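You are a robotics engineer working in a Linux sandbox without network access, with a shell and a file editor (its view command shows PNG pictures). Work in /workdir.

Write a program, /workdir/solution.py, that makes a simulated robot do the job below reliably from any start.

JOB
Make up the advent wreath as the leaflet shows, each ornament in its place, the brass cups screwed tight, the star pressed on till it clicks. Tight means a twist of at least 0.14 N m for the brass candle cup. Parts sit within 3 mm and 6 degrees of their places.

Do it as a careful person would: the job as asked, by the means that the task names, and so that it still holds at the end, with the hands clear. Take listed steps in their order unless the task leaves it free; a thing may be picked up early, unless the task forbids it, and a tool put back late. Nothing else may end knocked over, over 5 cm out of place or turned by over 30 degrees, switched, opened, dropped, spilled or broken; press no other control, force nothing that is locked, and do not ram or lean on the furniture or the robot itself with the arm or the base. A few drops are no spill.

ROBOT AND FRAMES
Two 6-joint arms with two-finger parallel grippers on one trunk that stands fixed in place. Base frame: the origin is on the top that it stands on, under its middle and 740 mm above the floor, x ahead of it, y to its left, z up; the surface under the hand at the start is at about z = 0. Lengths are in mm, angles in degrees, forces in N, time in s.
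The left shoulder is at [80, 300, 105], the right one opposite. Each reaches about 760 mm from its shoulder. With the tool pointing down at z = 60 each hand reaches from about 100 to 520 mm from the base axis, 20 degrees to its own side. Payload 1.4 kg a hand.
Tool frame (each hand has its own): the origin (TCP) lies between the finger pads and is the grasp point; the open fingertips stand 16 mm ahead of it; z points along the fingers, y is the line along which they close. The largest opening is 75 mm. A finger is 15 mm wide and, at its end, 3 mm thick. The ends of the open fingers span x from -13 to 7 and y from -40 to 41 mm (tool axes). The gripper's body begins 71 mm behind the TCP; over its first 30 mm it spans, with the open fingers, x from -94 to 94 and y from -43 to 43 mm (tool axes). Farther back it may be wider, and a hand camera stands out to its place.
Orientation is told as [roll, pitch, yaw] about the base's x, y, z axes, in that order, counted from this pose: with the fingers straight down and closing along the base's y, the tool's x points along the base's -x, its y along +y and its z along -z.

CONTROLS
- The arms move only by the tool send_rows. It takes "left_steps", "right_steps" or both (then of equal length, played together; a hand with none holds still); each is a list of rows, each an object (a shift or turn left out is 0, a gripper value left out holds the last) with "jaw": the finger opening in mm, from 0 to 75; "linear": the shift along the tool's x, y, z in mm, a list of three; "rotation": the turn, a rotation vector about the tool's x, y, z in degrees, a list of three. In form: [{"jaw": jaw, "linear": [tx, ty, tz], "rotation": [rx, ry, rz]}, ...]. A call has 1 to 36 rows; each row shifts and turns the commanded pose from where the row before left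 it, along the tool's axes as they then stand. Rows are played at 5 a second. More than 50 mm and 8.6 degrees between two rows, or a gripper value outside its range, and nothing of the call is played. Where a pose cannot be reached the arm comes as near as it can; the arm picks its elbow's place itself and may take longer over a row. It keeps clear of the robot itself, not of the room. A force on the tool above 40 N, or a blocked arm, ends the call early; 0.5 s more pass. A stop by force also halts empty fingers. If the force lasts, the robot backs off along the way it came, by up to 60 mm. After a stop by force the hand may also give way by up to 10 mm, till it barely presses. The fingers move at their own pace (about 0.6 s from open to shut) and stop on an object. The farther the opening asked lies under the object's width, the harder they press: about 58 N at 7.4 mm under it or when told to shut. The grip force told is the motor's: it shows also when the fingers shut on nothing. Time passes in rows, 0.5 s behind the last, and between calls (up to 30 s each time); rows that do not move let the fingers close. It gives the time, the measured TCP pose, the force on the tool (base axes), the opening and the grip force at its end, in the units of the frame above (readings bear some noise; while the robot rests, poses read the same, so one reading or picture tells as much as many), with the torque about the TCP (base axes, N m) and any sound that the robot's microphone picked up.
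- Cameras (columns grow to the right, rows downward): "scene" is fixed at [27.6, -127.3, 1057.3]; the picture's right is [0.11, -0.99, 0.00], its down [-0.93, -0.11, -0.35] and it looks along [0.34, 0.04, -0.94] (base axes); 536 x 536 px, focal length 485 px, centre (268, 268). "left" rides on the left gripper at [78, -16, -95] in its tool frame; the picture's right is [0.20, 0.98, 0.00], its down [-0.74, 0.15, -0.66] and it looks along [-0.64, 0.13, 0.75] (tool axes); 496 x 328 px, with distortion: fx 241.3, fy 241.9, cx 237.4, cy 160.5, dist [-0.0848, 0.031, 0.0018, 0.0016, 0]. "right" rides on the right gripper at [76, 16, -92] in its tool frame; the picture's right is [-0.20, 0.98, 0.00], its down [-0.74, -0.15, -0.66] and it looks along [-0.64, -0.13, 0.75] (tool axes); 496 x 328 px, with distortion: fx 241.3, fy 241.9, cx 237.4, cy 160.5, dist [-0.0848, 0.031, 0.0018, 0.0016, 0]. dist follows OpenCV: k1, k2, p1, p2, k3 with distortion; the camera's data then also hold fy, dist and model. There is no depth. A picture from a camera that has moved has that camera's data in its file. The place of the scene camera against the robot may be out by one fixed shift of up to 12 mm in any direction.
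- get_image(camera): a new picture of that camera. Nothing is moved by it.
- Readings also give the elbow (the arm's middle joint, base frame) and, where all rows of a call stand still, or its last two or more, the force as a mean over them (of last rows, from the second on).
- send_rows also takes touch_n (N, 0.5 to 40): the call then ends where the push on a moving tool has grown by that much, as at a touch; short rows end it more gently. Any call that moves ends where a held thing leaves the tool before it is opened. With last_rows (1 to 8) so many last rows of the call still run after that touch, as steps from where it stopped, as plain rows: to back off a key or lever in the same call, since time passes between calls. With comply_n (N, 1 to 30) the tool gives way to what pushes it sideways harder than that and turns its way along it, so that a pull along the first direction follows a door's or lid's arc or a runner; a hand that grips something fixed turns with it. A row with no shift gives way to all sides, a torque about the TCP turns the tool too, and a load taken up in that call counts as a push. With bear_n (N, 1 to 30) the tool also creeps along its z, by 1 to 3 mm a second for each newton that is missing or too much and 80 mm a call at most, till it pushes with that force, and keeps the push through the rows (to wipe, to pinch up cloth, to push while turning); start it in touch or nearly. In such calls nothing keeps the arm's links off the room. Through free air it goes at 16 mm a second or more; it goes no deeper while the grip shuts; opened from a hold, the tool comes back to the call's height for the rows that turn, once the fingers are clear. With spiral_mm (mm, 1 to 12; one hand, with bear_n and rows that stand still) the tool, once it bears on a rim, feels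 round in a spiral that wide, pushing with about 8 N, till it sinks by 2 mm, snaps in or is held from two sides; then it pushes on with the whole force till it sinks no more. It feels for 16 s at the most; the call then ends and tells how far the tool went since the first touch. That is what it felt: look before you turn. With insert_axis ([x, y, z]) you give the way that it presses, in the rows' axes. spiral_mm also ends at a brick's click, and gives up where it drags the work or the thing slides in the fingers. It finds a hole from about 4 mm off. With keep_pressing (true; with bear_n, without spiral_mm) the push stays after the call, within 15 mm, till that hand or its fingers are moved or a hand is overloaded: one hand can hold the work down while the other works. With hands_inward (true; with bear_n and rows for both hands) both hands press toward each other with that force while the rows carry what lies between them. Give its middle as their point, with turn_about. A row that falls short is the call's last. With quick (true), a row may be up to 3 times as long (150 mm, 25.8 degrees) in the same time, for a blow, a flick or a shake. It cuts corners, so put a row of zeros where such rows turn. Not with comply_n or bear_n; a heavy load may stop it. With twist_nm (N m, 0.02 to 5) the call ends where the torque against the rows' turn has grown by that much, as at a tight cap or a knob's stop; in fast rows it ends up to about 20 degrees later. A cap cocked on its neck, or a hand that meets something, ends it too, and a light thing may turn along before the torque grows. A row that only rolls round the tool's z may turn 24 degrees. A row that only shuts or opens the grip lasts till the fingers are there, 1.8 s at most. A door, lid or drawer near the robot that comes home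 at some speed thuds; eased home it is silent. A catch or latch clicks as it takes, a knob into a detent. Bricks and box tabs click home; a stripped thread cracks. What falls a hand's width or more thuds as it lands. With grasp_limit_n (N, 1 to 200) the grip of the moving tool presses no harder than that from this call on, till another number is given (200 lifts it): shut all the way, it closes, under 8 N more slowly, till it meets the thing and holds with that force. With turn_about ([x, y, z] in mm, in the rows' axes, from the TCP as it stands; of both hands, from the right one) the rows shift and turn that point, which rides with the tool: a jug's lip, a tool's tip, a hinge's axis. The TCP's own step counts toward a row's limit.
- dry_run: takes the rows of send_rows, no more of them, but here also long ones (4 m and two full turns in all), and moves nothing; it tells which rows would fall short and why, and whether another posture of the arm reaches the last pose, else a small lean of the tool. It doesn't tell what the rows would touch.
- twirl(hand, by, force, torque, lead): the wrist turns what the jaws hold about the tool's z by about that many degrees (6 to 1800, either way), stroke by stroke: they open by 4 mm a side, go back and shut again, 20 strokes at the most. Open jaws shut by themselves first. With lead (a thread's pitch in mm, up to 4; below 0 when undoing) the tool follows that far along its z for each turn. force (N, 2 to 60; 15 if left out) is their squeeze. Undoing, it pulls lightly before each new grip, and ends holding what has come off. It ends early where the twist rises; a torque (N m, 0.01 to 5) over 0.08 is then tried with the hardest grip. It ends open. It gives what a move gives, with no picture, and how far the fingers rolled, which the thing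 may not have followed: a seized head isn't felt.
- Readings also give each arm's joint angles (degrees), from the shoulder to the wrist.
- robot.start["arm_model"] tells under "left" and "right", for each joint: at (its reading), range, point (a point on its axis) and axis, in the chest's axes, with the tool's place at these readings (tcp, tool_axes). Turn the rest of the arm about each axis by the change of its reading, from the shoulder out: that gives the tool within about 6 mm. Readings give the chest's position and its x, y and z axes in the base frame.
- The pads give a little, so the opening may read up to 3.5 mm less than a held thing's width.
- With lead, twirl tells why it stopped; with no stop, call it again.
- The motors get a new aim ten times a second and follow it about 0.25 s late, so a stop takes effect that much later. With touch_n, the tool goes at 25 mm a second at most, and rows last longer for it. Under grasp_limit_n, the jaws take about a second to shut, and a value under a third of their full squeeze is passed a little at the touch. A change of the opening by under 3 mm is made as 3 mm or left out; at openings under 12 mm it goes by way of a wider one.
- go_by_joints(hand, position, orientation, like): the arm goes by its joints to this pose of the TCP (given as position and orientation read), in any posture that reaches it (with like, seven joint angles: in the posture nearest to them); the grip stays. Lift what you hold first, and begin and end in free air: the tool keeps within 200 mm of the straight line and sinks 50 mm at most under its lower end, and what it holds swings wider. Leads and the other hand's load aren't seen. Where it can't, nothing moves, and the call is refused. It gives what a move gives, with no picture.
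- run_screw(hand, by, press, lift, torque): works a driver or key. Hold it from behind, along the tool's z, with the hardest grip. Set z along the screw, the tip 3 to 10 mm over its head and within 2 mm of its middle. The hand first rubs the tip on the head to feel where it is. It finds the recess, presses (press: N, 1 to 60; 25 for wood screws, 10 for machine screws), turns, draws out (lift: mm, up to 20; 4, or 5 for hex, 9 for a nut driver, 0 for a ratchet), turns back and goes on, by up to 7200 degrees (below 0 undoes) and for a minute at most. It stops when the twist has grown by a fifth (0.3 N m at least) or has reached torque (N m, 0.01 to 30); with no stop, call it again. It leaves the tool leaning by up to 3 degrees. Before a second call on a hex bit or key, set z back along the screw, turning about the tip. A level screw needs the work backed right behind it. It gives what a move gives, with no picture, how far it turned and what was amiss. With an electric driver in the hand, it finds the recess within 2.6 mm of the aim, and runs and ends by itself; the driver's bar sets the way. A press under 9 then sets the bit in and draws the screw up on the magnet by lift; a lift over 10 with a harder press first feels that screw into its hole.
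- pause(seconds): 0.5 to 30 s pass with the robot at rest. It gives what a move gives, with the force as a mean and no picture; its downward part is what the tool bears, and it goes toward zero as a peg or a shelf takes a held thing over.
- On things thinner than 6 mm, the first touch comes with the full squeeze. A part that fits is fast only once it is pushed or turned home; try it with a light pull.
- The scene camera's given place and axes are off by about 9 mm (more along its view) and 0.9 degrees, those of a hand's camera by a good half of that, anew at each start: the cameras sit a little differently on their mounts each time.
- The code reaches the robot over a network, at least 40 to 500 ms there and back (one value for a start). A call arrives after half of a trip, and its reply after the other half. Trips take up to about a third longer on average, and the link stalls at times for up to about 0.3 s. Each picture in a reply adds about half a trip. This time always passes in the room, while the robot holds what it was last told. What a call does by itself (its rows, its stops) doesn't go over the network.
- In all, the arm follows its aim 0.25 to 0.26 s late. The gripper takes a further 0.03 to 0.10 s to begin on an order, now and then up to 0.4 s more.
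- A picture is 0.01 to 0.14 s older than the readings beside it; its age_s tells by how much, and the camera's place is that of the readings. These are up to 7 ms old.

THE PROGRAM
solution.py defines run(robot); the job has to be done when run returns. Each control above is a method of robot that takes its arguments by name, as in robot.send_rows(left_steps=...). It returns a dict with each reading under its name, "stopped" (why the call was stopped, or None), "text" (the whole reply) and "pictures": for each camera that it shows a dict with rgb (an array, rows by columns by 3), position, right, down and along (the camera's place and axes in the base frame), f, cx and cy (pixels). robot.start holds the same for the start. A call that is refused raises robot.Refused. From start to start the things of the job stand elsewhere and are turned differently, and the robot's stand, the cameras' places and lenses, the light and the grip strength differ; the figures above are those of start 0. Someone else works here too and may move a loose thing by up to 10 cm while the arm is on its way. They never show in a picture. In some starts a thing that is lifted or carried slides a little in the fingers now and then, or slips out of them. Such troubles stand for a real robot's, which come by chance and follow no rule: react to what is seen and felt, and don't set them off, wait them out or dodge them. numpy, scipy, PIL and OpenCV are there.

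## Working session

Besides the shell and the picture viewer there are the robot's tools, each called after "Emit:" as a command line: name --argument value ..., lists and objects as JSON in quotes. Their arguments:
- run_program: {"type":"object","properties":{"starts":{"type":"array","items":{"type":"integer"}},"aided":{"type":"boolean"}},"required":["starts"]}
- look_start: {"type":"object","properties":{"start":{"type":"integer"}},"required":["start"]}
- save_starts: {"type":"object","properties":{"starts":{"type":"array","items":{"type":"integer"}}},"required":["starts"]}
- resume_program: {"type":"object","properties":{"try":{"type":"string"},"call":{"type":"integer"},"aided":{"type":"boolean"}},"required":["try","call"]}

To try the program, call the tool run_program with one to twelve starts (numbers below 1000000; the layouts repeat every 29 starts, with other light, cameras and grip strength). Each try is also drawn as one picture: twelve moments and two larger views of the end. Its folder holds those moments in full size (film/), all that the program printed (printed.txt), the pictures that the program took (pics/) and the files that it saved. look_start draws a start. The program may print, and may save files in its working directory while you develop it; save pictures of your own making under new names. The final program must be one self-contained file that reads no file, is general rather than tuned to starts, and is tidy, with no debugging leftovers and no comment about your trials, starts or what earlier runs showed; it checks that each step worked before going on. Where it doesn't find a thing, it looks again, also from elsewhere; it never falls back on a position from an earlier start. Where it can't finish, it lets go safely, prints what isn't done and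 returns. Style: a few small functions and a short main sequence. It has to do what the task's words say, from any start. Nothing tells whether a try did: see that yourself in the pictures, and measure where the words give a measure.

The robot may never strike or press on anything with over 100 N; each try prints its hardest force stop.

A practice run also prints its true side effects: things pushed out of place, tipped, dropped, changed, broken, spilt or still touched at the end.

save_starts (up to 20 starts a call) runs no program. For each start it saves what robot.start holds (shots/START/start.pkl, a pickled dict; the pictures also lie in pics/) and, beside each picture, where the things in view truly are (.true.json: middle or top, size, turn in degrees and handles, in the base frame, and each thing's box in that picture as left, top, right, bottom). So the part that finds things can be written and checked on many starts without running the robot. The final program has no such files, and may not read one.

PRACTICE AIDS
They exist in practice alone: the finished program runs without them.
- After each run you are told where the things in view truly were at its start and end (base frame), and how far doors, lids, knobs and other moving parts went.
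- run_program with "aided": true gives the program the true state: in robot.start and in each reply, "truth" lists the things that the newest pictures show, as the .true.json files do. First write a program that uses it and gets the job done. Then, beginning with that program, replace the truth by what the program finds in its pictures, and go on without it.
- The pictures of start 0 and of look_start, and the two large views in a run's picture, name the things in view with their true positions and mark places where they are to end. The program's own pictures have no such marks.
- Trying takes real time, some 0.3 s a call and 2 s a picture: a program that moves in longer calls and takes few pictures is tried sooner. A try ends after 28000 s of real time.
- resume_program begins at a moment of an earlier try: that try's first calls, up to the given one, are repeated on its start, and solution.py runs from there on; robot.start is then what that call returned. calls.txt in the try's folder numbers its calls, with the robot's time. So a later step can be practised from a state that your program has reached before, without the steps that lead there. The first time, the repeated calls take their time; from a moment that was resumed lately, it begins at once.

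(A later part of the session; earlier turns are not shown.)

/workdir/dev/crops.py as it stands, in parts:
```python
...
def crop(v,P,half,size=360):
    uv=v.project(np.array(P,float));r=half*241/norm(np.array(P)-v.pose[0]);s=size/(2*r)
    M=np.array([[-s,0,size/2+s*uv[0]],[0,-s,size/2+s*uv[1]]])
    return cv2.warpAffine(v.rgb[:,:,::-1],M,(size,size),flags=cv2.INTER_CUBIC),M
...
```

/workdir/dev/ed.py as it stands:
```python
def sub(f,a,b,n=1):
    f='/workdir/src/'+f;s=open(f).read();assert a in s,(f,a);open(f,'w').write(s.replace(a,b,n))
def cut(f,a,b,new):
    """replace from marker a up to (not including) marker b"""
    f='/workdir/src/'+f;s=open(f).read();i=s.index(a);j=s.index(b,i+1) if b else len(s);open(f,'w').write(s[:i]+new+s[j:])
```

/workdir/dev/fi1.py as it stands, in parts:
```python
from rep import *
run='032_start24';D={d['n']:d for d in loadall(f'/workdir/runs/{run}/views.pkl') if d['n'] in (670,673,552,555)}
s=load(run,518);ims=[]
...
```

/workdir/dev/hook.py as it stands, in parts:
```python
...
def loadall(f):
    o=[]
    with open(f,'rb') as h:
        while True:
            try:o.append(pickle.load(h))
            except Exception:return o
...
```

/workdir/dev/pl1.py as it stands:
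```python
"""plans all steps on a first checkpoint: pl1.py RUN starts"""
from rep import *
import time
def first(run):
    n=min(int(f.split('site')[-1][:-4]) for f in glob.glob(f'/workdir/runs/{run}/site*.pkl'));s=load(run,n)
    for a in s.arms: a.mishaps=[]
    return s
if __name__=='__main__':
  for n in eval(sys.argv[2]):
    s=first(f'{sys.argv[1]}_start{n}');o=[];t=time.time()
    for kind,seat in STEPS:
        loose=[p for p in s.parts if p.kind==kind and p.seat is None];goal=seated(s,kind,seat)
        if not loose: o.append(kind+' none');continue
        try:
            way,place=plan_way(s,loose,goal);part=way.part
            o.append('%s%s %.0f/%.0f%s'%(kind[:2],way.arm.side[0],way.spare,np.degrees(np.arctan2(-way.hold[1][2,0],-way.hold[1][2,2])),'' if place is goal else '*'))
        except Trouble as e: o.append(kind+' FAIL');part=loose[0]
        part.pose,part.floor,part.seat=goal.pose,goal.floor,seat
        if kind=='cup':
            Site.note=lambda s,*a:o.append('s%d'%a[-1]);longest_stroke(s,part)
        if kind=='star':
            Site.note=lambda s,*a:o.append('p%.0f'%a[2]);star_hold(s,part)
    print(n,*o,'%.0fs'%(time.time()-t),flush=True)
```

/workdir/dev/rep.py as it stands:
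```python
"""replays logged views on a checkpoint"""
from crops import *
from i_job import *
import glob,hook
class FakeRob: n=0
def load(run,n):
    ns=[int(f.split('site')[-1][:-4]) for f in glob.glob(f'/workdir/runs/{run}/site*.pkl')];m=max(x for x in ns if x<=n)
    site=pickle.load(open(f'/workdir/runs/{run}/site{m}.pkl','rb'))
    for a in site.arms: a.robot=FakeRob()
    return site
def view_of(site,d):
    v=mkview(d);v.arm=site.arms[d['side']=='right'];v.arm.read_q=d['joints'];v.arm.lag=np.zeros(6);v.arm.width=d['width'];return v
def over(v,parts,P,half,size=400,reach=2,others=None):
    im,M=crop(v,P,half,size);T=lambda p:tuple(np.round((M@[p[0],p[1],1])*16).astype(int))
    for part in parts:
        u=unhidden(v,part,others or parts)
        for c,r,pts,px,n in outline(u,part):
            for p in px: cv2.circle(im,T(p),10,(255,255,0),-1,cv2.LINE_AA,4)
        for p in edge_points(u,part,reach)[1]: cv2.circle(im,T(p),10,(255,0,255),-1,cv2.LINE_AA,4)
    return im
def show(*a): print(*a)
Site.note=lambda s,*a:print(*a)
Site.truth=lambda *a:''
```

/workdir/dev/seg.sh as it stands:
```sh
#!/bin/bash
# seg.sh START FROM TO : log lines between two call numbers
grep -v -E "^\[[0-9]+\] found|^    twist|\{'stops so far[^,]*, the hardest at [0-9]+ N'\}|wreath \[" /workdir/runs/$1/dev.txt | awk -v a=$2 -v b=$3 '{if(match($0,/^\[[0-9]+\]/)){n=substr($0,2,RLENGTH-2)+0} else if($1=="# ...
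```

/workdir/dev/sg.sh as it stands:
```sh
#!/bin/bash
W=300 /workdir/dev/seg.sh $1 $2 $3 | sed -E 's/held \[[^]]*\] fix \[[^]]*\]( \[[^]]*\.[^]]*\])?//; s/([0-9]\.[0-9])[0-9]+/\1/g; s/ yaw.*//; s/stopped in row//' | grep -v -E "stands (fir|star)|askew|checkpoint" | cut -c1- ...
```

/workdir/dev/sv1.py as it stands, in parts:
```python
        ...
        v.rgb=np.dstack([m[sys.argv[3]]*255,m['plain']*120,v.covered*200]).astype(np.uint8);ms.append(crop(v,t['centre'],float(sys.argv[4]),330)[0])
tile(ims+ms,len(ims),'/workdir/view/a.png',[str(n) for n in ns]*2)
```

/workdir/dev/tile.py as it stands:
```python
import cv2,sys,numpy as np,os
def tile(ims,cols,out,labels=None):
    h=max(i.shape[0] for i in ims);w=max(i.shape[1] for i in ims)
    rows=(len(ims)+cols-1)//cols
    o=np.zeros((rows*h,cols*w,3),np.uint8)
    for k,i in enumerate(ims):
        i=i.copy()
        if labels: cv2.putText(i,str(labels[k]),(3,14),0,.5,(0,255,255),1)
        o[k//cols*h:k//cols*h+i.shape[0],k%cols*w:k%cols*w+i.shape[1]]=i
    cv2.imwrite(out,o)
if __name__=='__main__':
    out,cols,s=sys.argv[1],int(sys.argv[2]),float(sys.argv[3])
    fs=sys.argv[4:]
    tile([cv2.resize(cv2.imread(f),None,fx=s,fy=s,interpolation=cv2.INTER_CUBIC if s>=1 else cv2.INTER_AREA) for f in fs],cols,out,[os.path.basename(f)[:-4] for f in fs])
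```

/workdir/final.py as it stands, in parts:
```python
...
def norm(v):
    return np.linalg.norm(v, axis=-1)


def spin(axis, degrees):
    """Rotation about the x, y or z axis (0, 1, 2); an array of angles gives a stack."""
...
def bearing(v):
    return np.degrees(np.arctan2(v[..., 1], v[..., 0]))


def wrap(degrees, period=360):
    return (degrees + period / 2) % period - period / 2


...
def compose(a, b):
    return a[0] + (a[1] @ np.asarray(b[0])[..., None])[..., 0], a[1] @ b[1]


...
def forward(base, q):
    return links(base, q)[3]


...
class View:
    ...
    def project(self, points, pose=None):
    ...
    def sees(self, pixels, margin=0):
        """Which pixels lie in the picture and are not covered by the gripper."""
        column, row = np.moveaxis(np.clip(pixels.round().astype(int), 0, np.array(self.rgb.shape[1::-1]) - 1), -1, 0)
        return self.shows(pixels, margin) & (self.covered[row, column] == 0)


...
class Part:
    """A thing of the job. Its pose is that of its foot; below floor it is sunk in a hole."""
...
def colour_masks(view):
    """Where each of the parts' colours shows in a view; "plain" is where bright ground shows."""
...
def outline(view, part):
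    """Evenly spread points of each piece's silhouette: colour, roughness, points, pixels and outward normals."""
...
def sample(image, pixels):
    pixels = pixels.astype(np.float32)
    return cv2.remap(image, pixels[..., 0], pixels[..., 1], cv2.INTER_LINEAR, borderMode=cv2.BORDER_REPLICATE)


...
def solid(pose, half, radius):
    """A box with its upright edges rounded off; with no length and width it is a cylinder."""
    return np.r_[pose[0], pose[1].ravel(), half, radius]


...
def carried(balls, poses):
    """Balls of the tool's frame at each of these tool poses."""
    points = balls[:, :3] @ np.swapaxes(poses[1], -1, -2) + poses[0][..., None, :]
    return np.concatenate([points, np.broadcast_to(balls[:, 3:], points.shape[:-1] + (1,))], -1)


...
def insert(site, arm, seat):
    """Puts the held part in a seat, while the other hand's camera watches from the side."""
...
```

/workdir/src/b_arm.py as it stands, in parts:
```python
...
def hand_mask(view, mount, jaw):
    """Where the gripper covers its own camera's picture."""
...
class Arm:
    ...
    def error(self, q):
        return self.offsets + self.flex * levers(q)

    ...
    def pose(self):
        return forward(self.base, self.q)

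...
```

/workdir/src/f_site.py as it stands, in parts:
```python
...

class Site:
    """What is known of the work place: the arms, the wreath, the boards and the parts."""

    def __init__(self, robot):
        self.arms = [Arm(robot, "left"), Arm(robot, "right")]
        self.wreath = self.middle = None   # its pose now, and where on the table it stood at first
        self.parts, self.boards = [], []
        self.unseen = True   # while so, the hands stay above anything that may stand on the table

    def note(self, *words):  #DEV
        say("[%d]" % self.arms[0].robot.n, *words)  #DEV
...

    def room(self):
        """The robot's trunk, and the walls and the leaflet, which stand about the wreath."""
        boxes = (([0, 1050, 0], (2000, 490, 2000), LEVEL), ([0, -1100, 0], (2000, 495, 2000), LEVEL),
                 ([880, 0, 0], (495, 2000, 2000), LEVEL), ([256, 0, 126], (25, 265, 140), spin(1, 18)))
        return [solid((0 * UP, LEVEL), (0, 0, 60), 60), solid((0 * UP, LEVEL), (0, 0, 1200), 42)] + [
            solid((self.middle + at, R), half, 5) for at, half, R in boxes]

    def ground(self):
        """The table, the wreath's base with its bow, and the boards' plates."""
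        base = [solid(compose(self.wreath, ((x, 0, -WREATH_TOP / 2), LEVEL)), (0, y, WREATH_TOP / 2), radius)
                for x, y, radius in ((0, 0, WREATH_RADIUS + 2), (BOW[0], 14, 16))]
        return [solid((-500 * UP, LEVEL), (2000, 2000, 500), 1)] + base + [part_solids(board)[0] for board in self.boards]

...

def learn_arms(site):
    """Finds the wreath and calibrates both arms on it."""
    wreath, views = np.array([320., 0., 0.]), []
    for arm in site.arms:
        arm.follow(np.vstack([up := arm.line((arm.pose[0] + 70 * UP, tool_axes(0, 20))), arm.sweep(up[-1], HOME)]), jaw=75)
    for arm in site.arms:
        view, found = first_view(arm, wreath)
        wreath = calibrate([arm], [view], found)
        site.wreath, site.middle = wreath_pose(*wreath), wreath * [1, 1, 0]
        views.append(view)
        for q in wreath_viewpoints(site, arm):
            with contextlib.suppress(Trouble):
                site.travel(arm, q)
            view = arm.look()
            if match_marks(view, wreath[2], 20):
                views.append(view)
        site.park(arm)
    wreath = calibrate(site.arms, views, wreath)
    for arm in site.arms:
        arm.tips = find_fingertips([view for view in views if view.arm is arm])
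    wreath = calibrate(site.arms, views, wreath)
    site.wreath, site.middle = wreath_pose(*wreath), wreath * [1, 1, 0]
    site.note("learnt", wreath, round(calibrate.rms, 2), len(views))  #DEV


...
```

View /workdir/runs/033_start19/film.png

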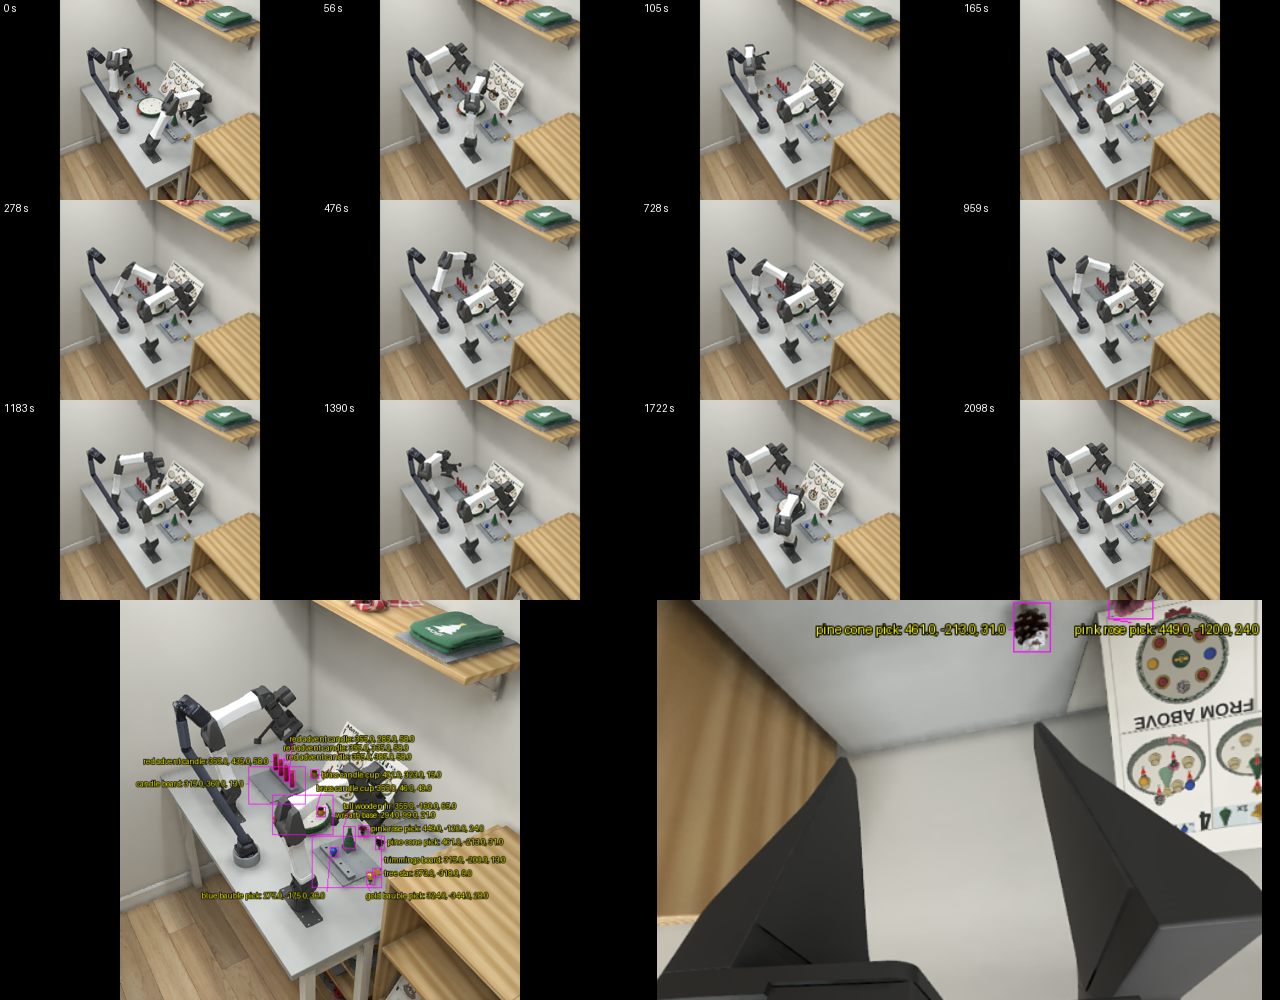

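```bash
cd /workdir; python - <<'EOF'
import sys,glob,pickle,numpy as np,json
sys.path.insert(0,'dev')
from hook import loadall
seen={}
for d in sorted(glob.glob('runs/03[023]_start*')):
    n=int(d.split('start')[-1])
    if n in seen: continue
    L=W=None
    with open(d+'/calls.pkl','rb') as h:
        for _ in range(80):
            try:c=pickle.load(h)
            except Exception:break
            for t in c[3].get('truth',[]):
                if 'leaflet' in t['name']: L=t
                if t['name']=='wreath base': W=t
    if L and W:
        a=np.radians(W['yaw']+90);c=np.array(W['centre'])+[8.7*np.cos(a),8.7*np.sin(a),0]
        seen[n]=1;print(n,(np.array(L['centre'])-c*[1,1,0]).round(),L['yaw'],L.get('size'),L.get('tilt'),c[:2].round(), end=' | ' if len(seen)%2 else '\n')
print(L)
EOF
```

```text
0 [254.   7. 133.] -91.0 [420.0, 193.0, 265.0] 0 [373. -28.] | 1 [263. -20. 133.] -90.0 [420.0, 193.0, 265.0] 0 [367.  44.]
14 [290.   0. 133.] -90.0 [420.0, 193.0, 265.0] 0 [336. 108.] | 17 [287. -14. 133.] -90.0 [420.0, 193.0, 265.0] 0 [ 346. -106.]
2 [284. -20. 133.] -90.0 [420.0, 193.0, 265.0] 0 [299. -50.] | 22 [274.  11. 133.] -90.0 [420.0, 193.0, 265.0] 0 [303.  86.]
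23 [306. -19. 133.] -90.0 [420.0, 193.0, 265.0] 0 [ 277. -101.] | 24 [270.  -8. 133.] -90.0 [420.0, 193.0, 265.0] 0 [363.  38.]
25 [257.  49. 133.] -90.0 [420.0, 193.0, 265.0] 0 [323.  93.] | 27 [263.  -7. 133.] -90.0 [420.0, 193.0, 265.0] 0 [270.  87.]
5 [309.  -4. 133.] -90.0 [420.0, 193.0, 265.0] 0 [324. -66.] | 8 [284.   7. 133.] -90.0 [420.0, 193.0, 265.0] 0 [349. -77.]
3 [264. -20. 133.] -90.0 [420.0, 193.0, 265.0] 0 [369. -50.] | 4 [295.   7. 133.] -92.0 [420.0, 193.0, 265.0] 0 [281.   4.]
6 [293. -33. 133.] -90.0 [420.0, 193.0, 265.0] 0 [290. -87.] | 7 [268. -25. 133.] -90.0 [420.0, 193.0, 265.0] 0 [365.  55.]
9 [260.  -2. 133.] -89.0 [420.0, 193.0, 265.0] 0 [367.  34.] | 10 [263.   3. 133.] -92.0 [420.0, 193.0, 265.0] 0 [364.   2.]
11 [289. -21. 133.] -90.0 [420.0, 193.0, 265.0] 0 [344.  51.] | 12 [289.   2. 133.] -90.0 [420.0, 193.0, 265.0] 0 [344. -72.]
13 [269.  16. 133.] -90.0 [420.0, 193.0, 265.0] 0 [358.  53.] | 15 [256.  51. 133.] -91.0 [420.0, 193.0, 265.0] 0 [371.  22.]
16 [294.  -0. 133.] -90.0 [420.0, 193.0, 265.0] 0 [339.  30.] | 18 [262.  -7. 133.] -90.0 [420.0, 193.0, 265.0] 0 [ 321. -113.]
19 [280. -20. 133.] -90.0 [420.0, 193.0, 265.0] 0 [303. 100.] | 20 [278. -12. 133.] -90.0 [420.0, 193.0, 265.0] 0 [305.  -8.]
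{'name': 'advent wreath leaflet', 'centre': [583.0, -20.0, 133.0], 'size': [420.0, 193.0, 265.0], 'yaw': -90.0, 'tilt': 0, 'foot_top_z': [0.0, 265.0]}
```

```bash
cd /workdir/dev; cat > lf1.py <<'EOF'
from rep import *
run=sys.argv[1];V=hook.loadall(f'/workdir/runs/{run}/views.pkl')
ims=[]
for d in V[:36]:
    L=[t for t in d['truth'] if 'leaflet' in t['name']]
    if L and len(ims)<6 and d['n']>int(sys.argv[2]):
        im=d['rgb'].copy();cv2.putText(im,str(d['n']),(5,20),0,.6,(255,255,0),2);ims.append(im)
while len(ims)<6: ims.append(0*ims[0])
cv2.imwrite('/workdir/view/a.png',np.vstack([np.hstack(ims[:3]),np.hstack(ims[3:])])[...,::-1])
EOF
python lf1.py 033_start19 10; ls /workdir/runs/033_start19/pics | head -3
```

```text
000_left.json
000_left.png
000_right.json
```

View /workdir/view/a.png

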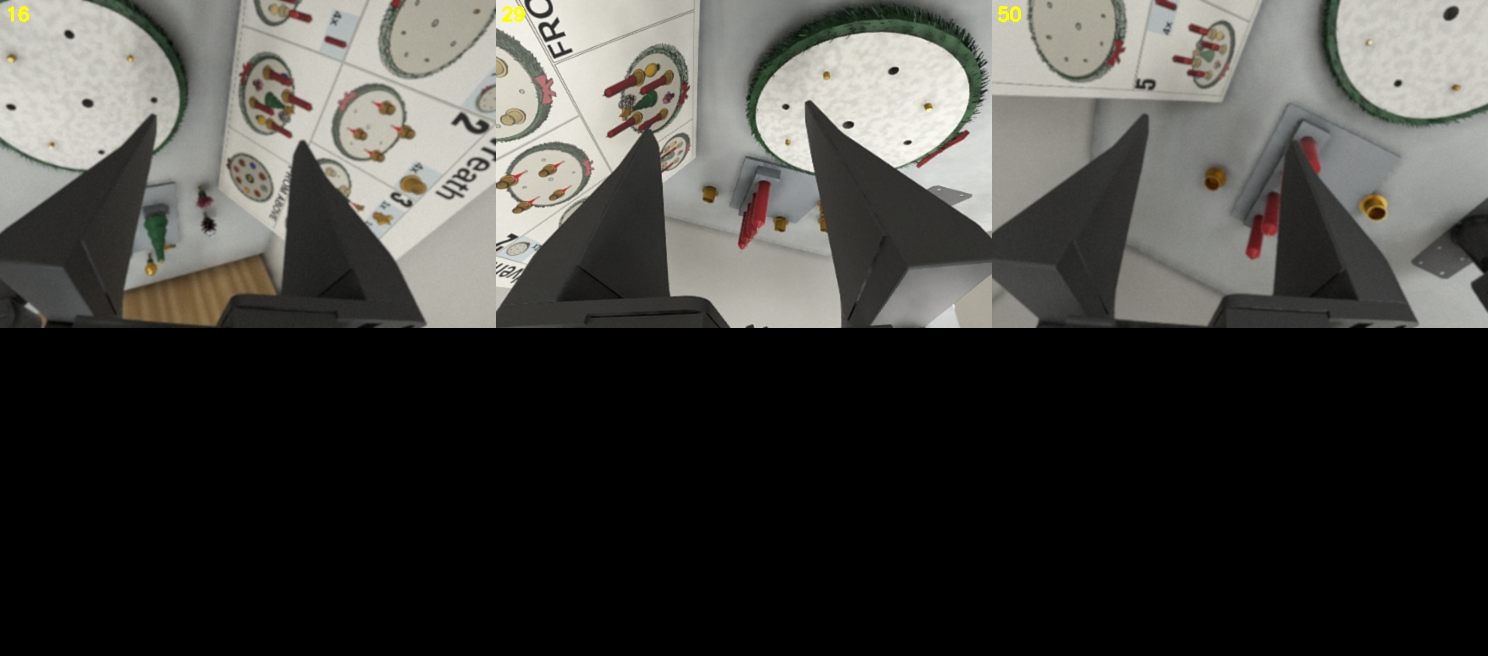

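View /workdir/start0/pics/000_scene.png

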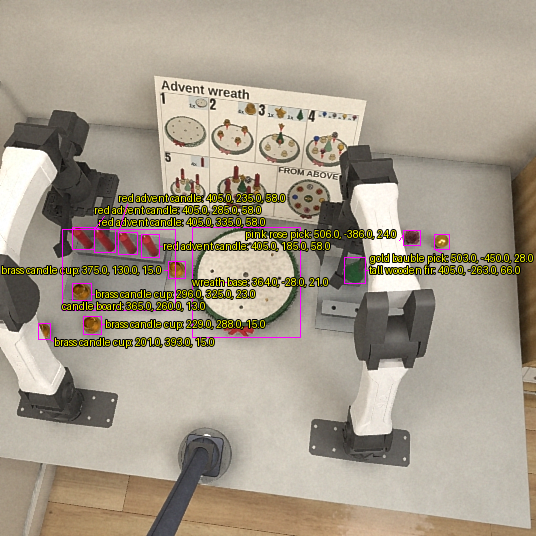

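```bash
cd /workdir/dev; cat > lf2.py <<'EOF'
from pl1 import *
def edge_score(views,site,dx,dy,yaw,tilt=18,H=275,W=210):
    along=np.linspace(0,1,24)[1:-1,None]
    corners=np.array([[0,W,H],[0,W,0],[0,-W,0],[0,-W,H]],float)
    pts=np.vstack([a+(b-a)*along for a,b in zip(corners,corners[1:])]);inw=np.repeat([[0,-1,0],[0,0,1],[0,1,0]],22,0)
    R=spin(2,yaw)@spin(1,tilt);o=site.middle+np.stack([dx,dy,0*dx],-1)
    P=np.stack([(pts+s*4*inw)@R.T for s in(1,-1)])[None]+o.reshape(-1,1,1,3)
    tot=np.zeros((len(P),3));cnt=np.zeros((len(P),3))
    for v in views:
        px=v.project(P.reshape(-1,132,3));ok=v.sees(px,2).reshape(-1,2,66).all(1)&((P[:,0]-v.pose[0])@v.pose[1][:,2]>60)
        g=np.log(sample(v.g,px)+8).reshape(-1,2,66)
        d=np.clip(g[:,0]-g[:,1],-.08,.08)*ok
        tot+=d.reshape(-1,3,22).sum(2);cnt+=ok.reshape(-1,3,22).sum(2)
    return tot,cnt
if __name__=='__main__':
  for run in sys.argv[1:]:
    s=first(run);V=hook.loadall(f'/workdir/runs/{run}/views.pkl')[:34]
    L=[t for d in V for t in d['truth'] if 'leaflet' in t['name']][0]
    views=[]
    for d in V:
        v=view_of(s,d);a=v.arm;v.pose=compose(forward(a.base,d['joints']+a.error(d['joints'])),a.mount);v.covered=hand_mask(v,a.mount,d['width']);v.g=cv2.GaussianBlur(v.rgb[...,0].astype(np.float32),(0,0),.8);views.append(v)
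    dx,dy=np.mgrid[150:260:3.,-60:76:3.].reshape(2,-1);best=[]
    for tilt in (12,15,18,21):
      for yaw in(-2,0,2):
        tot,cnt=edge_score(views,s,dx,dy,yaw,tilt);sc=tot.sum(1);i=sc.argmax();best.append((sc[i].round(1),tilt,yaw,dx[i],dy[i],(tot[i]/cnt[i]).round(3),cnt[i]))
    b=max(best,key=lambda b:b[0]);tr=np.array(L['centre'])-s.middle+s.w0[2]
    print(run,b,'err',(np.r_[b[3:5]]-tr[:2]).round(),L['yaw']+90,flush=True)
EOF
OMP_NUM_THREADS=1 python lf2.py 033_start19 033_start15 033_start5 033_start10 2>&1 | sed 's/np.float64//g;s/array//g'
```

```text
Traceback (most recent call last):
  File "/workdir/dev/lf2.py", line 26, in <module>
    b=max(best,key=lambda b:b[0]);tr=np.(L['centre'])-s.middle+s.w0[2]
                                                                    ^^^^
AttributeError: 'Site' object has no attribute 'w0'
```

```bash
cd /workdir/dev; sed -i "s/tr=np.array(L\['centre'\])-s.middle+s.w0\[2\]/W=[t for d in V for t in d['truth'] if t['name']=='wreath base'][0];tr=np.array(L['centre'])-W['centre']-[8.7,0,0]/" lf2.py; OMP_NUM_THREADS=1 python lf2.py 033_start19 033_start15 033_start5 033_start10 2>&1 | sed 's/np.float64//g;s/array//g'
```

```text
033_start19 ((49.0), 21, 0, (186.0), (-21.0), ([0.05, 0.08, 0.04]), ([216., 396., 204.])) err [-94.  -1.] 0.0
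033_start15 ((56.5), 21, 0, (165.0), (51.0), ([0.04, 0.08, 0.06]), ([195., 422., 282.])) err [-91.   0.] -1.0
033_start5 ((56.5), 21, 0, (219.0), (-3.0), ([0.06, 0.08, 0.05]), ([278., 391., 200.])) err [-90.   1.] 0.0
033_start10 ((59.6), 21, 0, (174.0), (6.0), ([0.04, 0.07, 0.06]), ([294., 433., 251.])) err [-89.   4.] -2.0
```

```bash
cd /workdir/dev; sed -i "s/for tilt in (12,15,18,21)/for tilt in (18,20,22,24,26)/; s/np.mgrid\[150:260:3.,-60:76:3.\]/np.mgrid[150:230:2.,-50:66:4.]/" lf2.py; OMP_NUM_THREADS=1 python lf2.py 033_start19 033_start15 033_start5 033_start10  2>&1 | sed 's/np.float64//g;s/array//g'
```

```text
033_start19 ((59.9), 26, 0, (186.0), (-18.0), ([0.07, 0.08, 0.07]), ([220., 390., 207.])) err [-94.   2.] 0.0
033_start15 ((66.7), 26, 0, (164.0), (50.0), ([0.06, 0.08, 0.07]), ([202., 422., 284.])) err [-92.  -1.] -1.0
033_start5 ((64.7), 26, 0, (216.0), (-2.0), ([0.07, 0.08, 0.07]), ([281., 389., 204.])) err [-93.   2.] 0.0
033_start10 ((72.2), 26, -2, (170.0), (10.0), ([0.07, 0.08, 0.07]), ([300., 439., 260.])) err [-93.   8.] -2.0
```

```bash
cd /workdir/dev; sed -i "s/for tilt in (18,20,22,24,26)/for tilt in (25,27,29,31,33,36)/" lf2.py; OMP_NUM_THREADS=1 python lf2.py 033_start19 033_start15 033_start5  2>&1 | sed 's/np.float64//g;s/array//g'
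```

```text
033_start19 ((61.4), 27, 0, (186.0), (-18.0), ([0.07, 0.08, 0.07]), ([220., 390., 205.])) err [-94.   2.] 0.0
033_start15 ((68.6), 27, 0, (162.0), (50.0), ([0.07, 0.08, 0.08]), ([202., 422., 284.])) err [-94.  -1.] -1.0
033_start5 ((66.6), 27, 0, (214.0), (-6.0), ([0.07, 0.08, 0.07]), ([281., 394., 203.])) err [-95.  -2.] 0.0
```

```bash
cd /workdir; cat > /tmp/e5.py <<'EOF'
import sys; sys.path.insert(0,'/workdir/dev')
from ed import *
cut('f_site.py','    def room(self):','    def ground(self)','''    def room(self):
        """The robot's trunk, and the walls and the leaflet, which stand about the wreath."""
        walls = ([0, 1050, 0], (2000, 490, 2000)), ([0, -1100, 0], (2000, 495, 2000)), ([880, 0, 0], (495, 2000, 2000))
        foot, width = (self.leaflet, 210) if self.leaflet else ((self.middle + [160, 0, 0], spin(1, LEAFLET_LEAN)), 265)
        return [solid((0 * UP, LEVEL), (0, 0, 60), 60), solid((0 * UP, LEVEL), (0, 0, 1200), 42),
                solid(compose(foot, ([35, 0, 145], LEVEL)), (35, width, 158), 5)] + [
            solid((self.middle + at, LEVEL), half, 5) for at, half in walls]

''')
sub('f_site.py','''

class Site:''','''
LEAFLET_LEAN = 27.


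class Site:''')
sub('f_site.py','''        self.parts, self.boards = [], []
''','''        self.parts, self.boards, self.leaflet = [], [], None
''')
sub('f_site.py','''def learn_arms(site):
    """Finds the wreath and calibrates both arms on it."""''','''def find_leaflet(site, views):
    """The pose of the leaflet's lower edge, from where the bright sheet ends on three sides; None if that does not show."""
    rims = [np.array([[0, y, 297], [0, y, z], [0, -y, z], [0, -y, 297]]) for y, z in ((206, 4), (214, -4))]
    rims = np.array([np.linspace(rim[:-1], rim[1:], 20) for rim in rims]).reshape(-1, 3)
    x, y, yaw = np.mgrid[145:235:3, -70:80:4, -3:3.1:1.5].reshape(3, -1)
    feet = site.middle + np.c_[x, y, 0 * x], spin(2, yaw) @ spin(1, LEAFLET_LEAN)
    points, steps = carried(rims, feet), 0
    for view in views:
        pixels = view.project(points)
        inside, outside = np.split(np.log(sample(view.rgb[..., 0], pixels) + 8.), 2, axis=1)
        seen = np.all(np.split(view.sees(pixels, 2), 2, axis=1), axis=0)
        steps += (np.clip(inside - outside, -0.08, 0.08) * seen).sum(1)
    site.note("leaflet", round(steps.max()), x[steps.argmax()], y[steps.argmax()], yaw[steps.argmax()])  #DEV
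    return (feet[0][steps.argmax()], feet[1][steps.argmax()]) if steps.max() > 12 else None


def learn_arms(site):
    """Finds the wreath and the leaflet behind it, and calibrates both arms on the wreath."""''')
sub('f_site.py','''    site.note("learnt",''','''    site.leaflet = find_leaflet(site, views)
    site.note("learnt",''')
EOF
python /tmp/e5.py; cd dev; cat > lf3.py <<'EOF'
from pl1 import *
seen=set()
for run in sys.argv[1:]:
    run=run.split('/')[-1]
    s=first(run);V=[]
    with open(f'/workdir/runs/{run}/views.pkl','rb') as h: V=[pickle.load(h) for _ in range(34)]
    L=[t for d in V for t in d['truth'] if 'leaflet' in t['name']][0];W=[t for d in V for t in d['truth'] if t['name']=='wreath base'][0];tr=np.array(L['centre'])-W['centre']-[8.7+95,0,0]
    views=[]
    for d in V[:20]:
        v=view_of(s,d);a=v.arm;v.pose=compose(forward(a.base,d['joints']+a.error(d['joints'])),a.mount);v.covered=hand_mask(v,a.mount,d['width']);views.append(v)
    t=time.time();Site.note=lambda s,*a:print(run[:3],run[9:],a[1],'err',(np.r_[a[2:]]-[*tr[:2],L['yaw']+90]).round(),end=' | ',flush=True);find_leaflet(s,views)
print(time.time()-t)
EOF
export OMP_NUM_THREADS=1; python lf3.py ../runs/033* ../runs/030* > /tmp/p1.txt 2>&1 & python lf3.py ../runs/032* > /tmp/p2.txt 2>&1; wait; cat /tmp/p1.txt /tmp/p2.txt
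```

```text
Traceback (most recent call last):
  File "/workdir/dev/lf3.py", line 11, in <module>
    t=time.time();Site.note=lambda s,*a:print(run[:3],run[9:],a[1],'err',(np.r_[a[2:]]-[*tr[:2],L['yaw']+90]).round(),end=' | ',flush=True);find_leaflet(s,views)
                                                                                                                                            ~~~~~~~~~~~~^^^^^^^^^
  File "/workdir/src/f_site.py", line 121, in find_leaflet
    points, steps = carried(rims, feet), 0
                    ~~~~~~~^^^^^^^^^^^^
  File "/workdir/src/e_plan.py", line 74, in carried
    return np.concatenate([points, np.broadcast_to(balls[:, 3:], points.shape[:-1] + (1,))], -1)
                                   ~~~~~~~~~~~~~~~^^^^^^^^^^^^^^^^^^^^^^^^^^^^^^^^^^^^^^^^
ValueError: operands could not be broadcast together with remapped shapes [original->remapped]: (120,0)  and requested shape (5700,120,1)
Traceback (most recent call last):
  File "/workdir/dev/lf3.py", line 11, in <module>
    t=time.time();Site.note=lambda s,*a:print(run[:3],run[9:],a[1],'err',(np.r_[a[2:]]-[*tr[:2],L['yaw']+90]).round(),end=' | ',flush=True);find_leaflet(s,views)
                                                                                                                                            ~~~~~~~~~~~~^^^^^^^^^
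  File "/workdir/src/f_site.py", line 121, in find_leaflet
    points, steps = carried(rims, feet), 0
                    ~~~~~~~^^^^^^^^^^^^
  File "/workdir/src/e_plan.py", line 74, in carried
    return np.concatenate([points, np.broadcast_to(balls[:, 3:], points.shape[:-1] + (1,))], -1)
                                   ~~~~~~~~~~~~~~~^^^^^^^^^^^^^^^^^^^^^^^^^^^^^^^^^^^^^^^^
ValueError: operands could not be broadcast together with remapped shapes [original->remapped]: (120,0)  and requested shape (5700,120,1)
```

```bash
cd /workdir; python - <<'EOF'
import sys; sys.path.insert(0,'/workdir/dev')
from ed import *
sub('f_site.py','points, steps = carried(rims, feet), 0','points, steps = rims @ feet[1].mT + feet[0][:, None], 0')
sub('f_site.py','rims @ feet[1].mT','rims @ np.swapaxes(feet[1], 1, 2)')
EOF
cd dev; export OMP_NUM_THREADS=1; python lf3.py ../runs/033* ../runs/030*{0,8,14,23,25} > /tmp/p1.txt 2>&1 & python lf3.py ../runs/032* > /tmp/p2.txt 2>&1; wait; tail -c 1200 /tmp/p1.txt; tail -c 900 /tmp/p2.txt
```

```text
033 10 51 err [1. 8. 0.] | 033 11 47 err [2. 2. 0.] | 033 12 47 err [ 2. -4.  0.] | 033 13 49 err [ 1. -2.  0.] | 033 15 46 err [ 2. -1.  1.] | 033 16 48 err [ 3. -2. -2.] | 033 18 42 err [2. 2. 0.] | 033 19 42 err [2. 2. 0.] | 033 20 46 err [1. 3. 0.] | 033 24 46 err [-0.  3.  0.] | 033 27 44 err [1. 1. 0.] | 033 5 47 err [-0.  2.  0.] | 030 0 46 err [ 1.  3. -0.] | 030 8 47 err [ 1. -1. -2.] | 030 14 42 err [4. 2. 0.] | 030 23 40 err [-0. -4. -2.] | 030 25 49 err [1. 5. 0.] | 0.9853489398956299
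032 1 53 err [ 4. -2.  0.] | 032 17 46 err [1. 0. 0.] | 032 2 43 err [ 1. -1.  0.] | 032 22 45 err [ 2. -2.  0.] | 032 24 45 err [-0.  3.  0.] | 032 27 45 err [1. 1. 0.] | 032 3 46 err [-0. -1.  0.] | 032 4 48 err [ 2.  3. -1.] | 032 5 48 err [-0.  2.  0.] | 032 6 38 err [1. 3. 0.] | 032 7 46 err [ 2. -1.  0.] | 032 9 48 err [ 4.  3. -1.] | 1.1008529663085938
```

```bash
cd /workdir; C=140 dev/sg.sh 033_start10 685 830 | head -48; echo; C=140 dev/sg.sh 033_start10 975 1020
```

```text
[688] again 2.4 [1.2 1.2 3.3 ]
[690] obs [-1.4 -0.0 17.2] tilt 0.6  [156, 187] like 0.7 | err [ 0. 4. -2.] tilt 0 foot 36.0
[697] obs [-1.3 0.8 14.7] tilt 0.7  [156, 187] like 0.7 | err [ 0. 5. -3.] tilt 1 foot 34.0
[701] obs [-1.1 2.0 14.6] tilt 2.4  [162, 178] like 0.7 | err [-0. 5. -3.] tilt 1 foot 34.0
[705] SLIP (-8, 0) 0.6 0.7
[705] obs [-2.0 22.1 8.7] tilt 4.0  [93, 156] like 0.7 | err [ 0. 5. -1.] tilt 41 foot 18.0
[709] SLIP (-8, 0) 0.7 0.8
[709] obs [-2.3 25.0 10.0] tilt 4.3  [87, 153] like 0.7 | err [-0. 5. 3.] tilt 48 foot 16.0
[714] stands cone 0 [-0.6 0.2 -0.7] tilt 0.6 fix 1.5 like 0.1 | err [ 5. -17. -7.] tilt 48 foot 17.0
[714] TROUBLE [('rose', 4)] the cone does not stand in its seat
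[738] stands blue 2 [-0.2 -0.2 0. ] tilt 0.6 fix 0.2 like 0.8 | err [-1. 1. 0.] tilt 0 foot 17.0
[738] stands cone 0 [ 0.0 0.2 -0.2] tilt 0.2 fix 0.2 like 0.2 | err [ 5. -17. -7.] tilt 48 foot 17.0
[783] take cone right [410.8 55.0 41.8] 75 grip 0 spare 3 lean 60
[785] seen [-1.1 -1.4 0.1] 75 0.5 0.6 | err [-3. 4. -4.] tilt 48 foot 17.0
[787] at [-3.9 2.6 0.0] [9.1, 4.8, 5.3]
[790] held [2.4 2.9 4.4 ] 3.4 False 0.3 31.7 | err [-4. 12. -8.] tilt 48 foot 49.0
[790] TROUBLE [('cone', 0)] the cone is not in the fingers as it should be
[798] insert cone 0 right [ 27. 20. 102. 19. -47. -42.] watched True
[800] SLIP (-8, 0) 0.4 0.5
[800] obs [-3.1 -6.2 51.3] tilt 6.6  [156, 240] like 0.5 | err [-0. 3. 1.] tilt 123 foot 65.0
[804] again 7.0 [1.7 1.7 2.2]
[806] obs [-2.9 0.7 18.4] tilt 0.4  [251, 234] like 0.0 | err [-1. 3. 1.] tilt 126 foot 33.0
[806] TROUBLE [('cone', 0)] the cone is not in the fingers as it should be
[815] put down cone [167.6 -81.8 5.5] 73
[816] held [-0.1 -0.0 0.1] 0.1 True 0.5 31.6 | err [ 1. -3. -1.] tilt 55 foot 17.0

[977] again 8.8 [ 1.5 0.2 -0.4 ]
[979] obs [-2.2 -0.4 21.4] tilt 0.6  [242, 137] like 0.9 | err [-2. -1. -1.] tilt 1 foot 38.0
[986] obs [ 2.1 1.5 16.9] tilt 1.3  [220, 141] like 0.9 | err [-2. -1. -0.] tilt 5 foot 33.0
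[989] obs [ 3.5 0.3 29.9] tilt 4.0  [198, 141] like 0.8 | err [-2. -1. -1.] tilt 5 foot 46.0
[993] again 6.1 [-0.1 -1.6 -1.0]
[995] obs [-1.2 1.0 23.0] tilt 0.3  [241, 138] like 0.8 | err [-3. -1. -0.] tilt 1 foot 40.0
[1002] obs [-1.8 0.8 17.2 ] tilt 0.2  [221, 147] like 0.8 | err [-2. -1. 0.] tilt 2 foot 33.0
[1005] obs [-2.1 -1.0 33.7] tilt 1.4  [205, 149] like 0.8 | err [-3. -3. -0.] tilt 2 foot 50.0
[1010] obs [-1.6 2.3 17.6] tilt 1.9  [204, 143] like 0.9 | err [-2. -2. 1.] tilt 8 foot 31.0
[1013] obs [-0.7 -0.1 28.9] tilt 7.1  [175, 139] like 0.8 | err [-2. -1. -0.] tilt 8 foot 43.0
[1013] TROUBLE [('rose', 4)] the rose has turned in the fingers
```

```bash
cd /workdir; W=260 dev/seg.sh 033_start10 665 702 | cut -c1-230; cat dev/cr2.py | head -30; cat dev/crops.py
```

```text
[665] take cone right [ 521.95 -334.35 1.03] 0 grip 0 spare 19 lean 30
[667] seen [-0.37 0.03 0.07] 0 0.74 0.74 | err [5. 1. 1.] tilt 0 foot 0.0 yaw 16.0
[671] at [ 1.4 -0.89 0.83] [0.1, 1.2, 2.2]
[674] held [-1.75 -1.63 -0.41] 1.9 True 0.8 32.3 | err [5. 0. 1.] tilt 2 foot 35.0 yaw 15.0
[676] insert cone 0 right [ 35. 41. 56. 70. -27. -58.] watched True
[678] obs [-4.75 1.82 42.01] tilt 0.7 held [ 0.14 0.3 -0.51] fix [-0.02 -0.04 0.44] [-0.3 -0.61 0.03] [153, 186] like 0.81 | err [ 0. 2. -1.] tilt 0 foot 59.0 yaw 123.0
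[682] again 4.8 [ 2.32 -0. 0.11]
[684] obs [-2. 0.59 17.89] tilt 0.3 held [-0.36 -0.73 1.05] fix [0.15 0.09 2.29] [-0.51 0.01 0.03] [157, 179] like 0.77 | err [ 0. 4. -2.] tilt 1 foot 36.0 yaw 123.0
[688] again 2.4 [1.2 1.22 3.3 ]
[690] obs [-1.41 -0.08 17.23] tilt 0.6 held [-0.51 -0.16 0.73] fix [ 0.34 -0.39 1.97] [-0.55 0.43 -0.21] [156, 187] like 0.77 | err [ 0. 4. -2.] tilt 0 foot 36.0 yaw 123.0
[697] obs [-1.36 0.86 14.75] tilt 0.7 held [-0.65 -0.09 0.82] fix [0.08 0.09 1.82] [-0.66 1.08 -0.15] [156, 187] like 0.76 | err [ 0. 5. -3.] tilt 1 foot 34.0 yaw 123.0
[701] obs [-1.19 2.08 14.69] tilt 2.4 held [-0.54 -0.15 0.52] fix [-0.76 0.13 0.02] [-0.79 1.09 -0.25] [162, 178] like 0.76 | err [-0. 5. -3.] tilt 1 foot 34.0 yaw 123.0
"""cr2.py RUN word from to [half] : crops of a thing in the views between two calls"""
from rep import *
ims=[];lab=[];half=float(sys.argv[5]) if len(sys.argv)>5 else 70
for d in loadall(f'/workdir/runs/{sys.argv[1]}/views.pkl'):
    if int(sys.argv[3])<=d['n']<=int(sys.argv[4]):
        ts=[t for t in d['truth'] if sys.argv[2] in t['name']]
        if ts:
            t=min(ts,key=lambda t:norm(np.array(t['centre'])[:2]-d['tool'][0][:2]));v=mkview(d)
            if v.shows(v.project(np.array(t['centre'],float))): ims.append(crop(v,t['centre'],half,260)[0]);lab.append(f"{d['n']} t{t.get('tilt')}");last=t
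print(last);tile(ims[:12],6,'/workdir/view/a.png',lab)
import sys;sys.path.insert(0,'/workdir/dev')
from hook import *
from b_arm import *
from tile import tile
def mkview(d):
    v=View(dict(rgb=d['rgb'],f=d['focal'][0],fy=d['focal'][1],cx=d['middle'][0]+.5,cy=d['middle'][1]+.5,dist=d['dist']),d['pose']);v.d=d;v.width=d['width'];v.covered=hand_mask(v,d['mount'],d['width']);return v
def crop(v,P,half,size=360):
    uv=v.project(np.array(P,float));r=half*241/norm(np.array(P)-v.pose[0]);s=size/(2*r)
    M=np.array([[-s,0,size/2+s*uv[0]],[0,-s,size/2+s*uv[1]]])
    return cv2.warpAffine(v.rgb[:,:,::-1],M,(size,size),flags=cv2.INTER_CUBIC),M
if __name__=='__main__':
    ims=[];lab=[]
    for d in loadall(sys.argv[1]):
        ts=[t for t in d['truth'] if d['tag'] in t['name']]
        if not ts: continue
        t=min(ts,key=lambda t:norm(np.array(t['centre'])[:2]-d['tool'][0][:2]))
        if sum(l.startswith(d['tag']) for l in lab)>=3:continue
        ims.append(crop(mkview(d),t['centre'],max(t['size'])*.72,330)[0]);lab.append(d['tag']+str(d['n']))
    tile(ims,6,'/workdir/view/a.png',lab)
def overlay(v,shape,pose,half,mid,size=330):
    from d_shapes import outline,edge_points
    im,M=crop(v,pose[0]+pose[1][:,2]*mid,half,size);T=lambda p:tuple(np.round((M@[p[0],p[1],1])*16).astype(int))
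    for i,P,px,n in outline(v,shape,pose):
        for p in px: cv2.circle(im,T(p),10,(255,255,0),-1,cv2.LINE_AA,4)
    for p in edge_points(v,shape,pose,3)[1]: cv2.circle(im,T(p),10,(255,0,255),-1,cv2.LINE_AA,4)
    return im
```

```bash
cd /workdir/dev; cat > ov1.py <<'EOF'
"""ov1.py RUN word kind half n... : crops with the true pose drawn (upright) and the colour masks"""
from rep import *
run,word,kind,half=sys.argv[1:5];ns=[int(x) for x in sys.argv[5:]];ims=[];lab=[];ms=[]
site=load(run,ns[0])
for d in loadall(f'/workdir/runs/{run}/views.pkl'):
    if d['n'] in ns:
        t=min([t for t in d['truth'] if word in t['name']],key=lambda t:norm(np.array(t['centre'])[:2]-d['tool'][0][:2]));v=view_of(site,d)
        c=np.array(t['centre'],float)+site.w0[2];p=Part(kind,(c-hook.MID[kind]*UP,LEVEL))
        im,M=crop(v,c,float(half),300);m=colour_masks(v);mm=np.zeros_like(v.rgb)
        for k,col in dict(cone=(0,0,255),wood=(0,200,200),green=(0,200,0),gold=(0,120,255),pink=(255,0,255),blue=(255,0,0),red=(0,0,160)).items(): mm[m[k]]=col
        mm=cv2.warpAffine(mm,M,(300,300),flags=cv2.INTER_NEAREST)
        for c_,r,pts,px,n in outline(v,p):
            for q in px: cv2.circle(mm,tuple(np.round((M@[q[0],q[1],1])).astype(int)),1,(255,255,255),-1)
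        ims.append(im);ms.append(mm);lab.append(f"{d['n']}{d['side'][0]}")
tile(ims+ms,len(ims),'/workdir/view/a.png',lab*2)
EOF
python ov1.py 033_start10 cone cone 45 667 674 677 678 689 690
```

```text
(no output)
```

View /workdir/view/a.png

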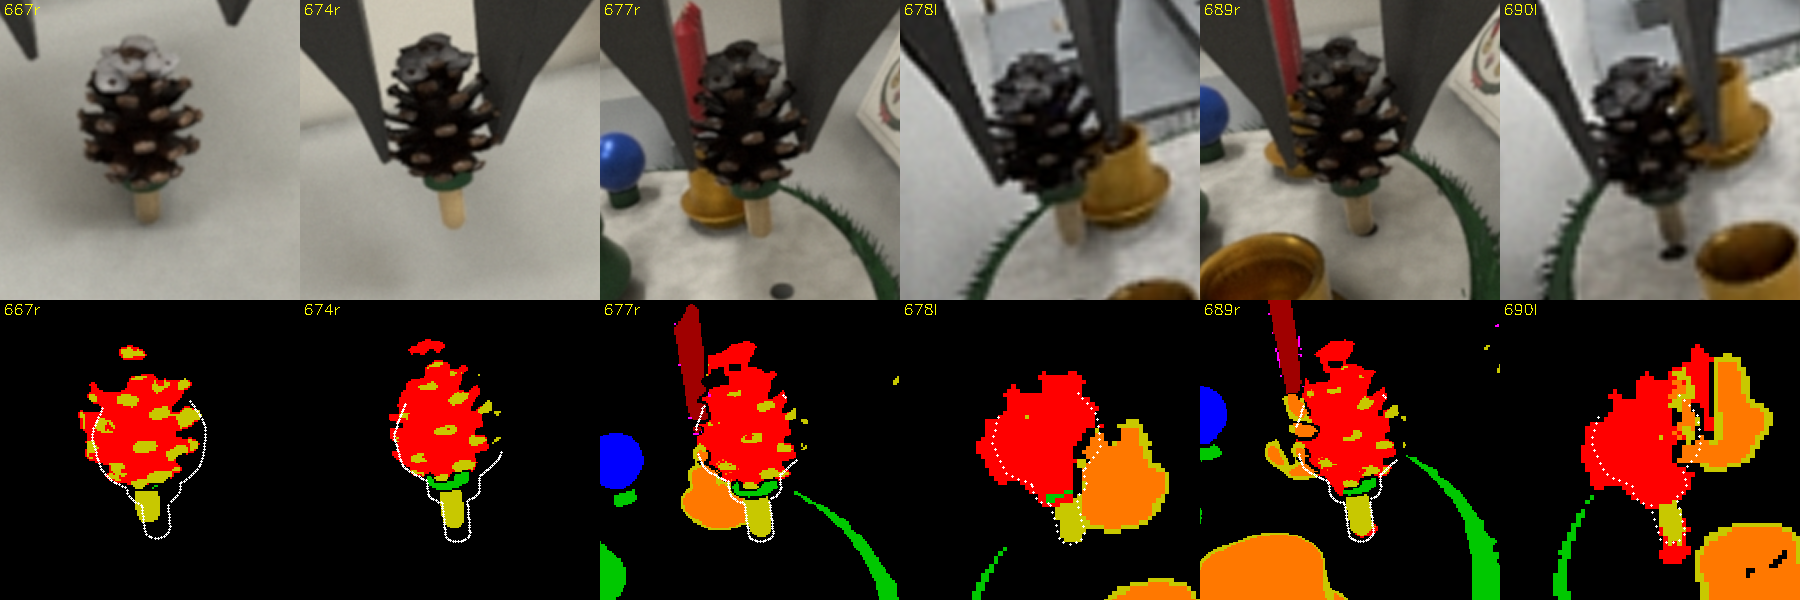

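```bash
cd /workdir/dev; cat > az1.py <<'EOF'
from rep import *
import re,collections
R=collections.defaultdict(list)
for d in sorted(glob.glob('/workdir/runs/03[23]_*')):
    P={}
    with open(d+'/views.pkl','rb') as h:
        while True:
            try: v=pickle.load(h);P[v['n']]=(v['pose'][0],v['tool'][0],v['side'])
            except Exception: break
    for l in open(d+'/dev.txt'):
        m=re.search(r'insert (\w+) (\d) (\w+).*watched (\w+)',l)
        if m: kind,seat,side,w=m.groups();k=0
        m=re.match(r'\[(\d+)\]\s+obs .*err \[([^]]*)\] tilt (\d+)',l)
        if m and w=='True' and int(m.group(3))<6:
            k+=1
            if k!=2: continue
            n=int(m.group(1));e=np.array(m.group(2).split(),float);a,b=P[n-1],P[n];T=a[1]-30*UP
            az=abs(wrap(bearing(a[0]-T)-bearing(b[0]-T)))
            R[kind if kind not in('blue','gold') else 'ball'].append((az,norm(e[:2]),abs(e[2]),norm(b[0]-T)))
for k,r in R.items():
    r=np.array(r);print(k,end=': ')
    for lo,hi in((0,40),(40,65),(65,115),(115,140),(140,181)):
        s=r[(r[:,0]>=lo)&(r[:,0]<hi)]
        print(f'[{lo}-{hi}] n{len(s)}',*( ['%.1f/%.1f'%(s[:,1].mean(),s[:,1].max())] if len(s) else []),end='  ')
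    print('dist',np.percentile(r[:,3],[10,50,90]).round())
EOF
python az1.py
```

```text
cup: [0-40] n2 1.0/1.0  [40-65] n8 1.1/2.0  [65-115] n44 0.9/2.2  [115-140] n37 0.8/2.2  [140-181] n3 1.4/2.2  dist [330. 358. 382.]
fir: [0-40] n0  [40-65] n0  [65-115] n11 1.2/2.2  [115-140] n9 1.2/2.2  [140-181] n2 2.9/4.5  dist [315. 335. 348.]
star: [0-40] n0  [40-65] n1 1.0/1.0  [65-115] n14 1.7/2.2  [115-140] n0  [140-181] n6 0.9/2.2  dist [274. 310. 337.]
ball: [0-40] n2 0.5/1.0  [40-65] n3 0.8/1.4  [65-115] n17 0.8/2.0  [115-140] n12 1.2/2.2  [140-181] n7 1.2/2.2  dist [321. 343. 367.]
cone: [0-40] n0  [40-65] n0  [65-115] n2 1.4/1.4  [115-140] n17 1.0/1.4  [140-181] n3 2.3/4.0  dist [340. 351. 376.]
rose: [0-40] n0  [40-65] n0  [65-115] n4 2.7/3.6  [115-140] n6 1.9/3.2  [140-181] n11 1.9/3.2  dist [317. 348. 368.]
candle: [0-40] n0  [40-65] n2 1.0/1.0  [65-115] n54 0.9/2.2  [115-140] n17 1.4/2.0  [140-181] n5 1.6/2.2  dist [317. 342. 361.]
```

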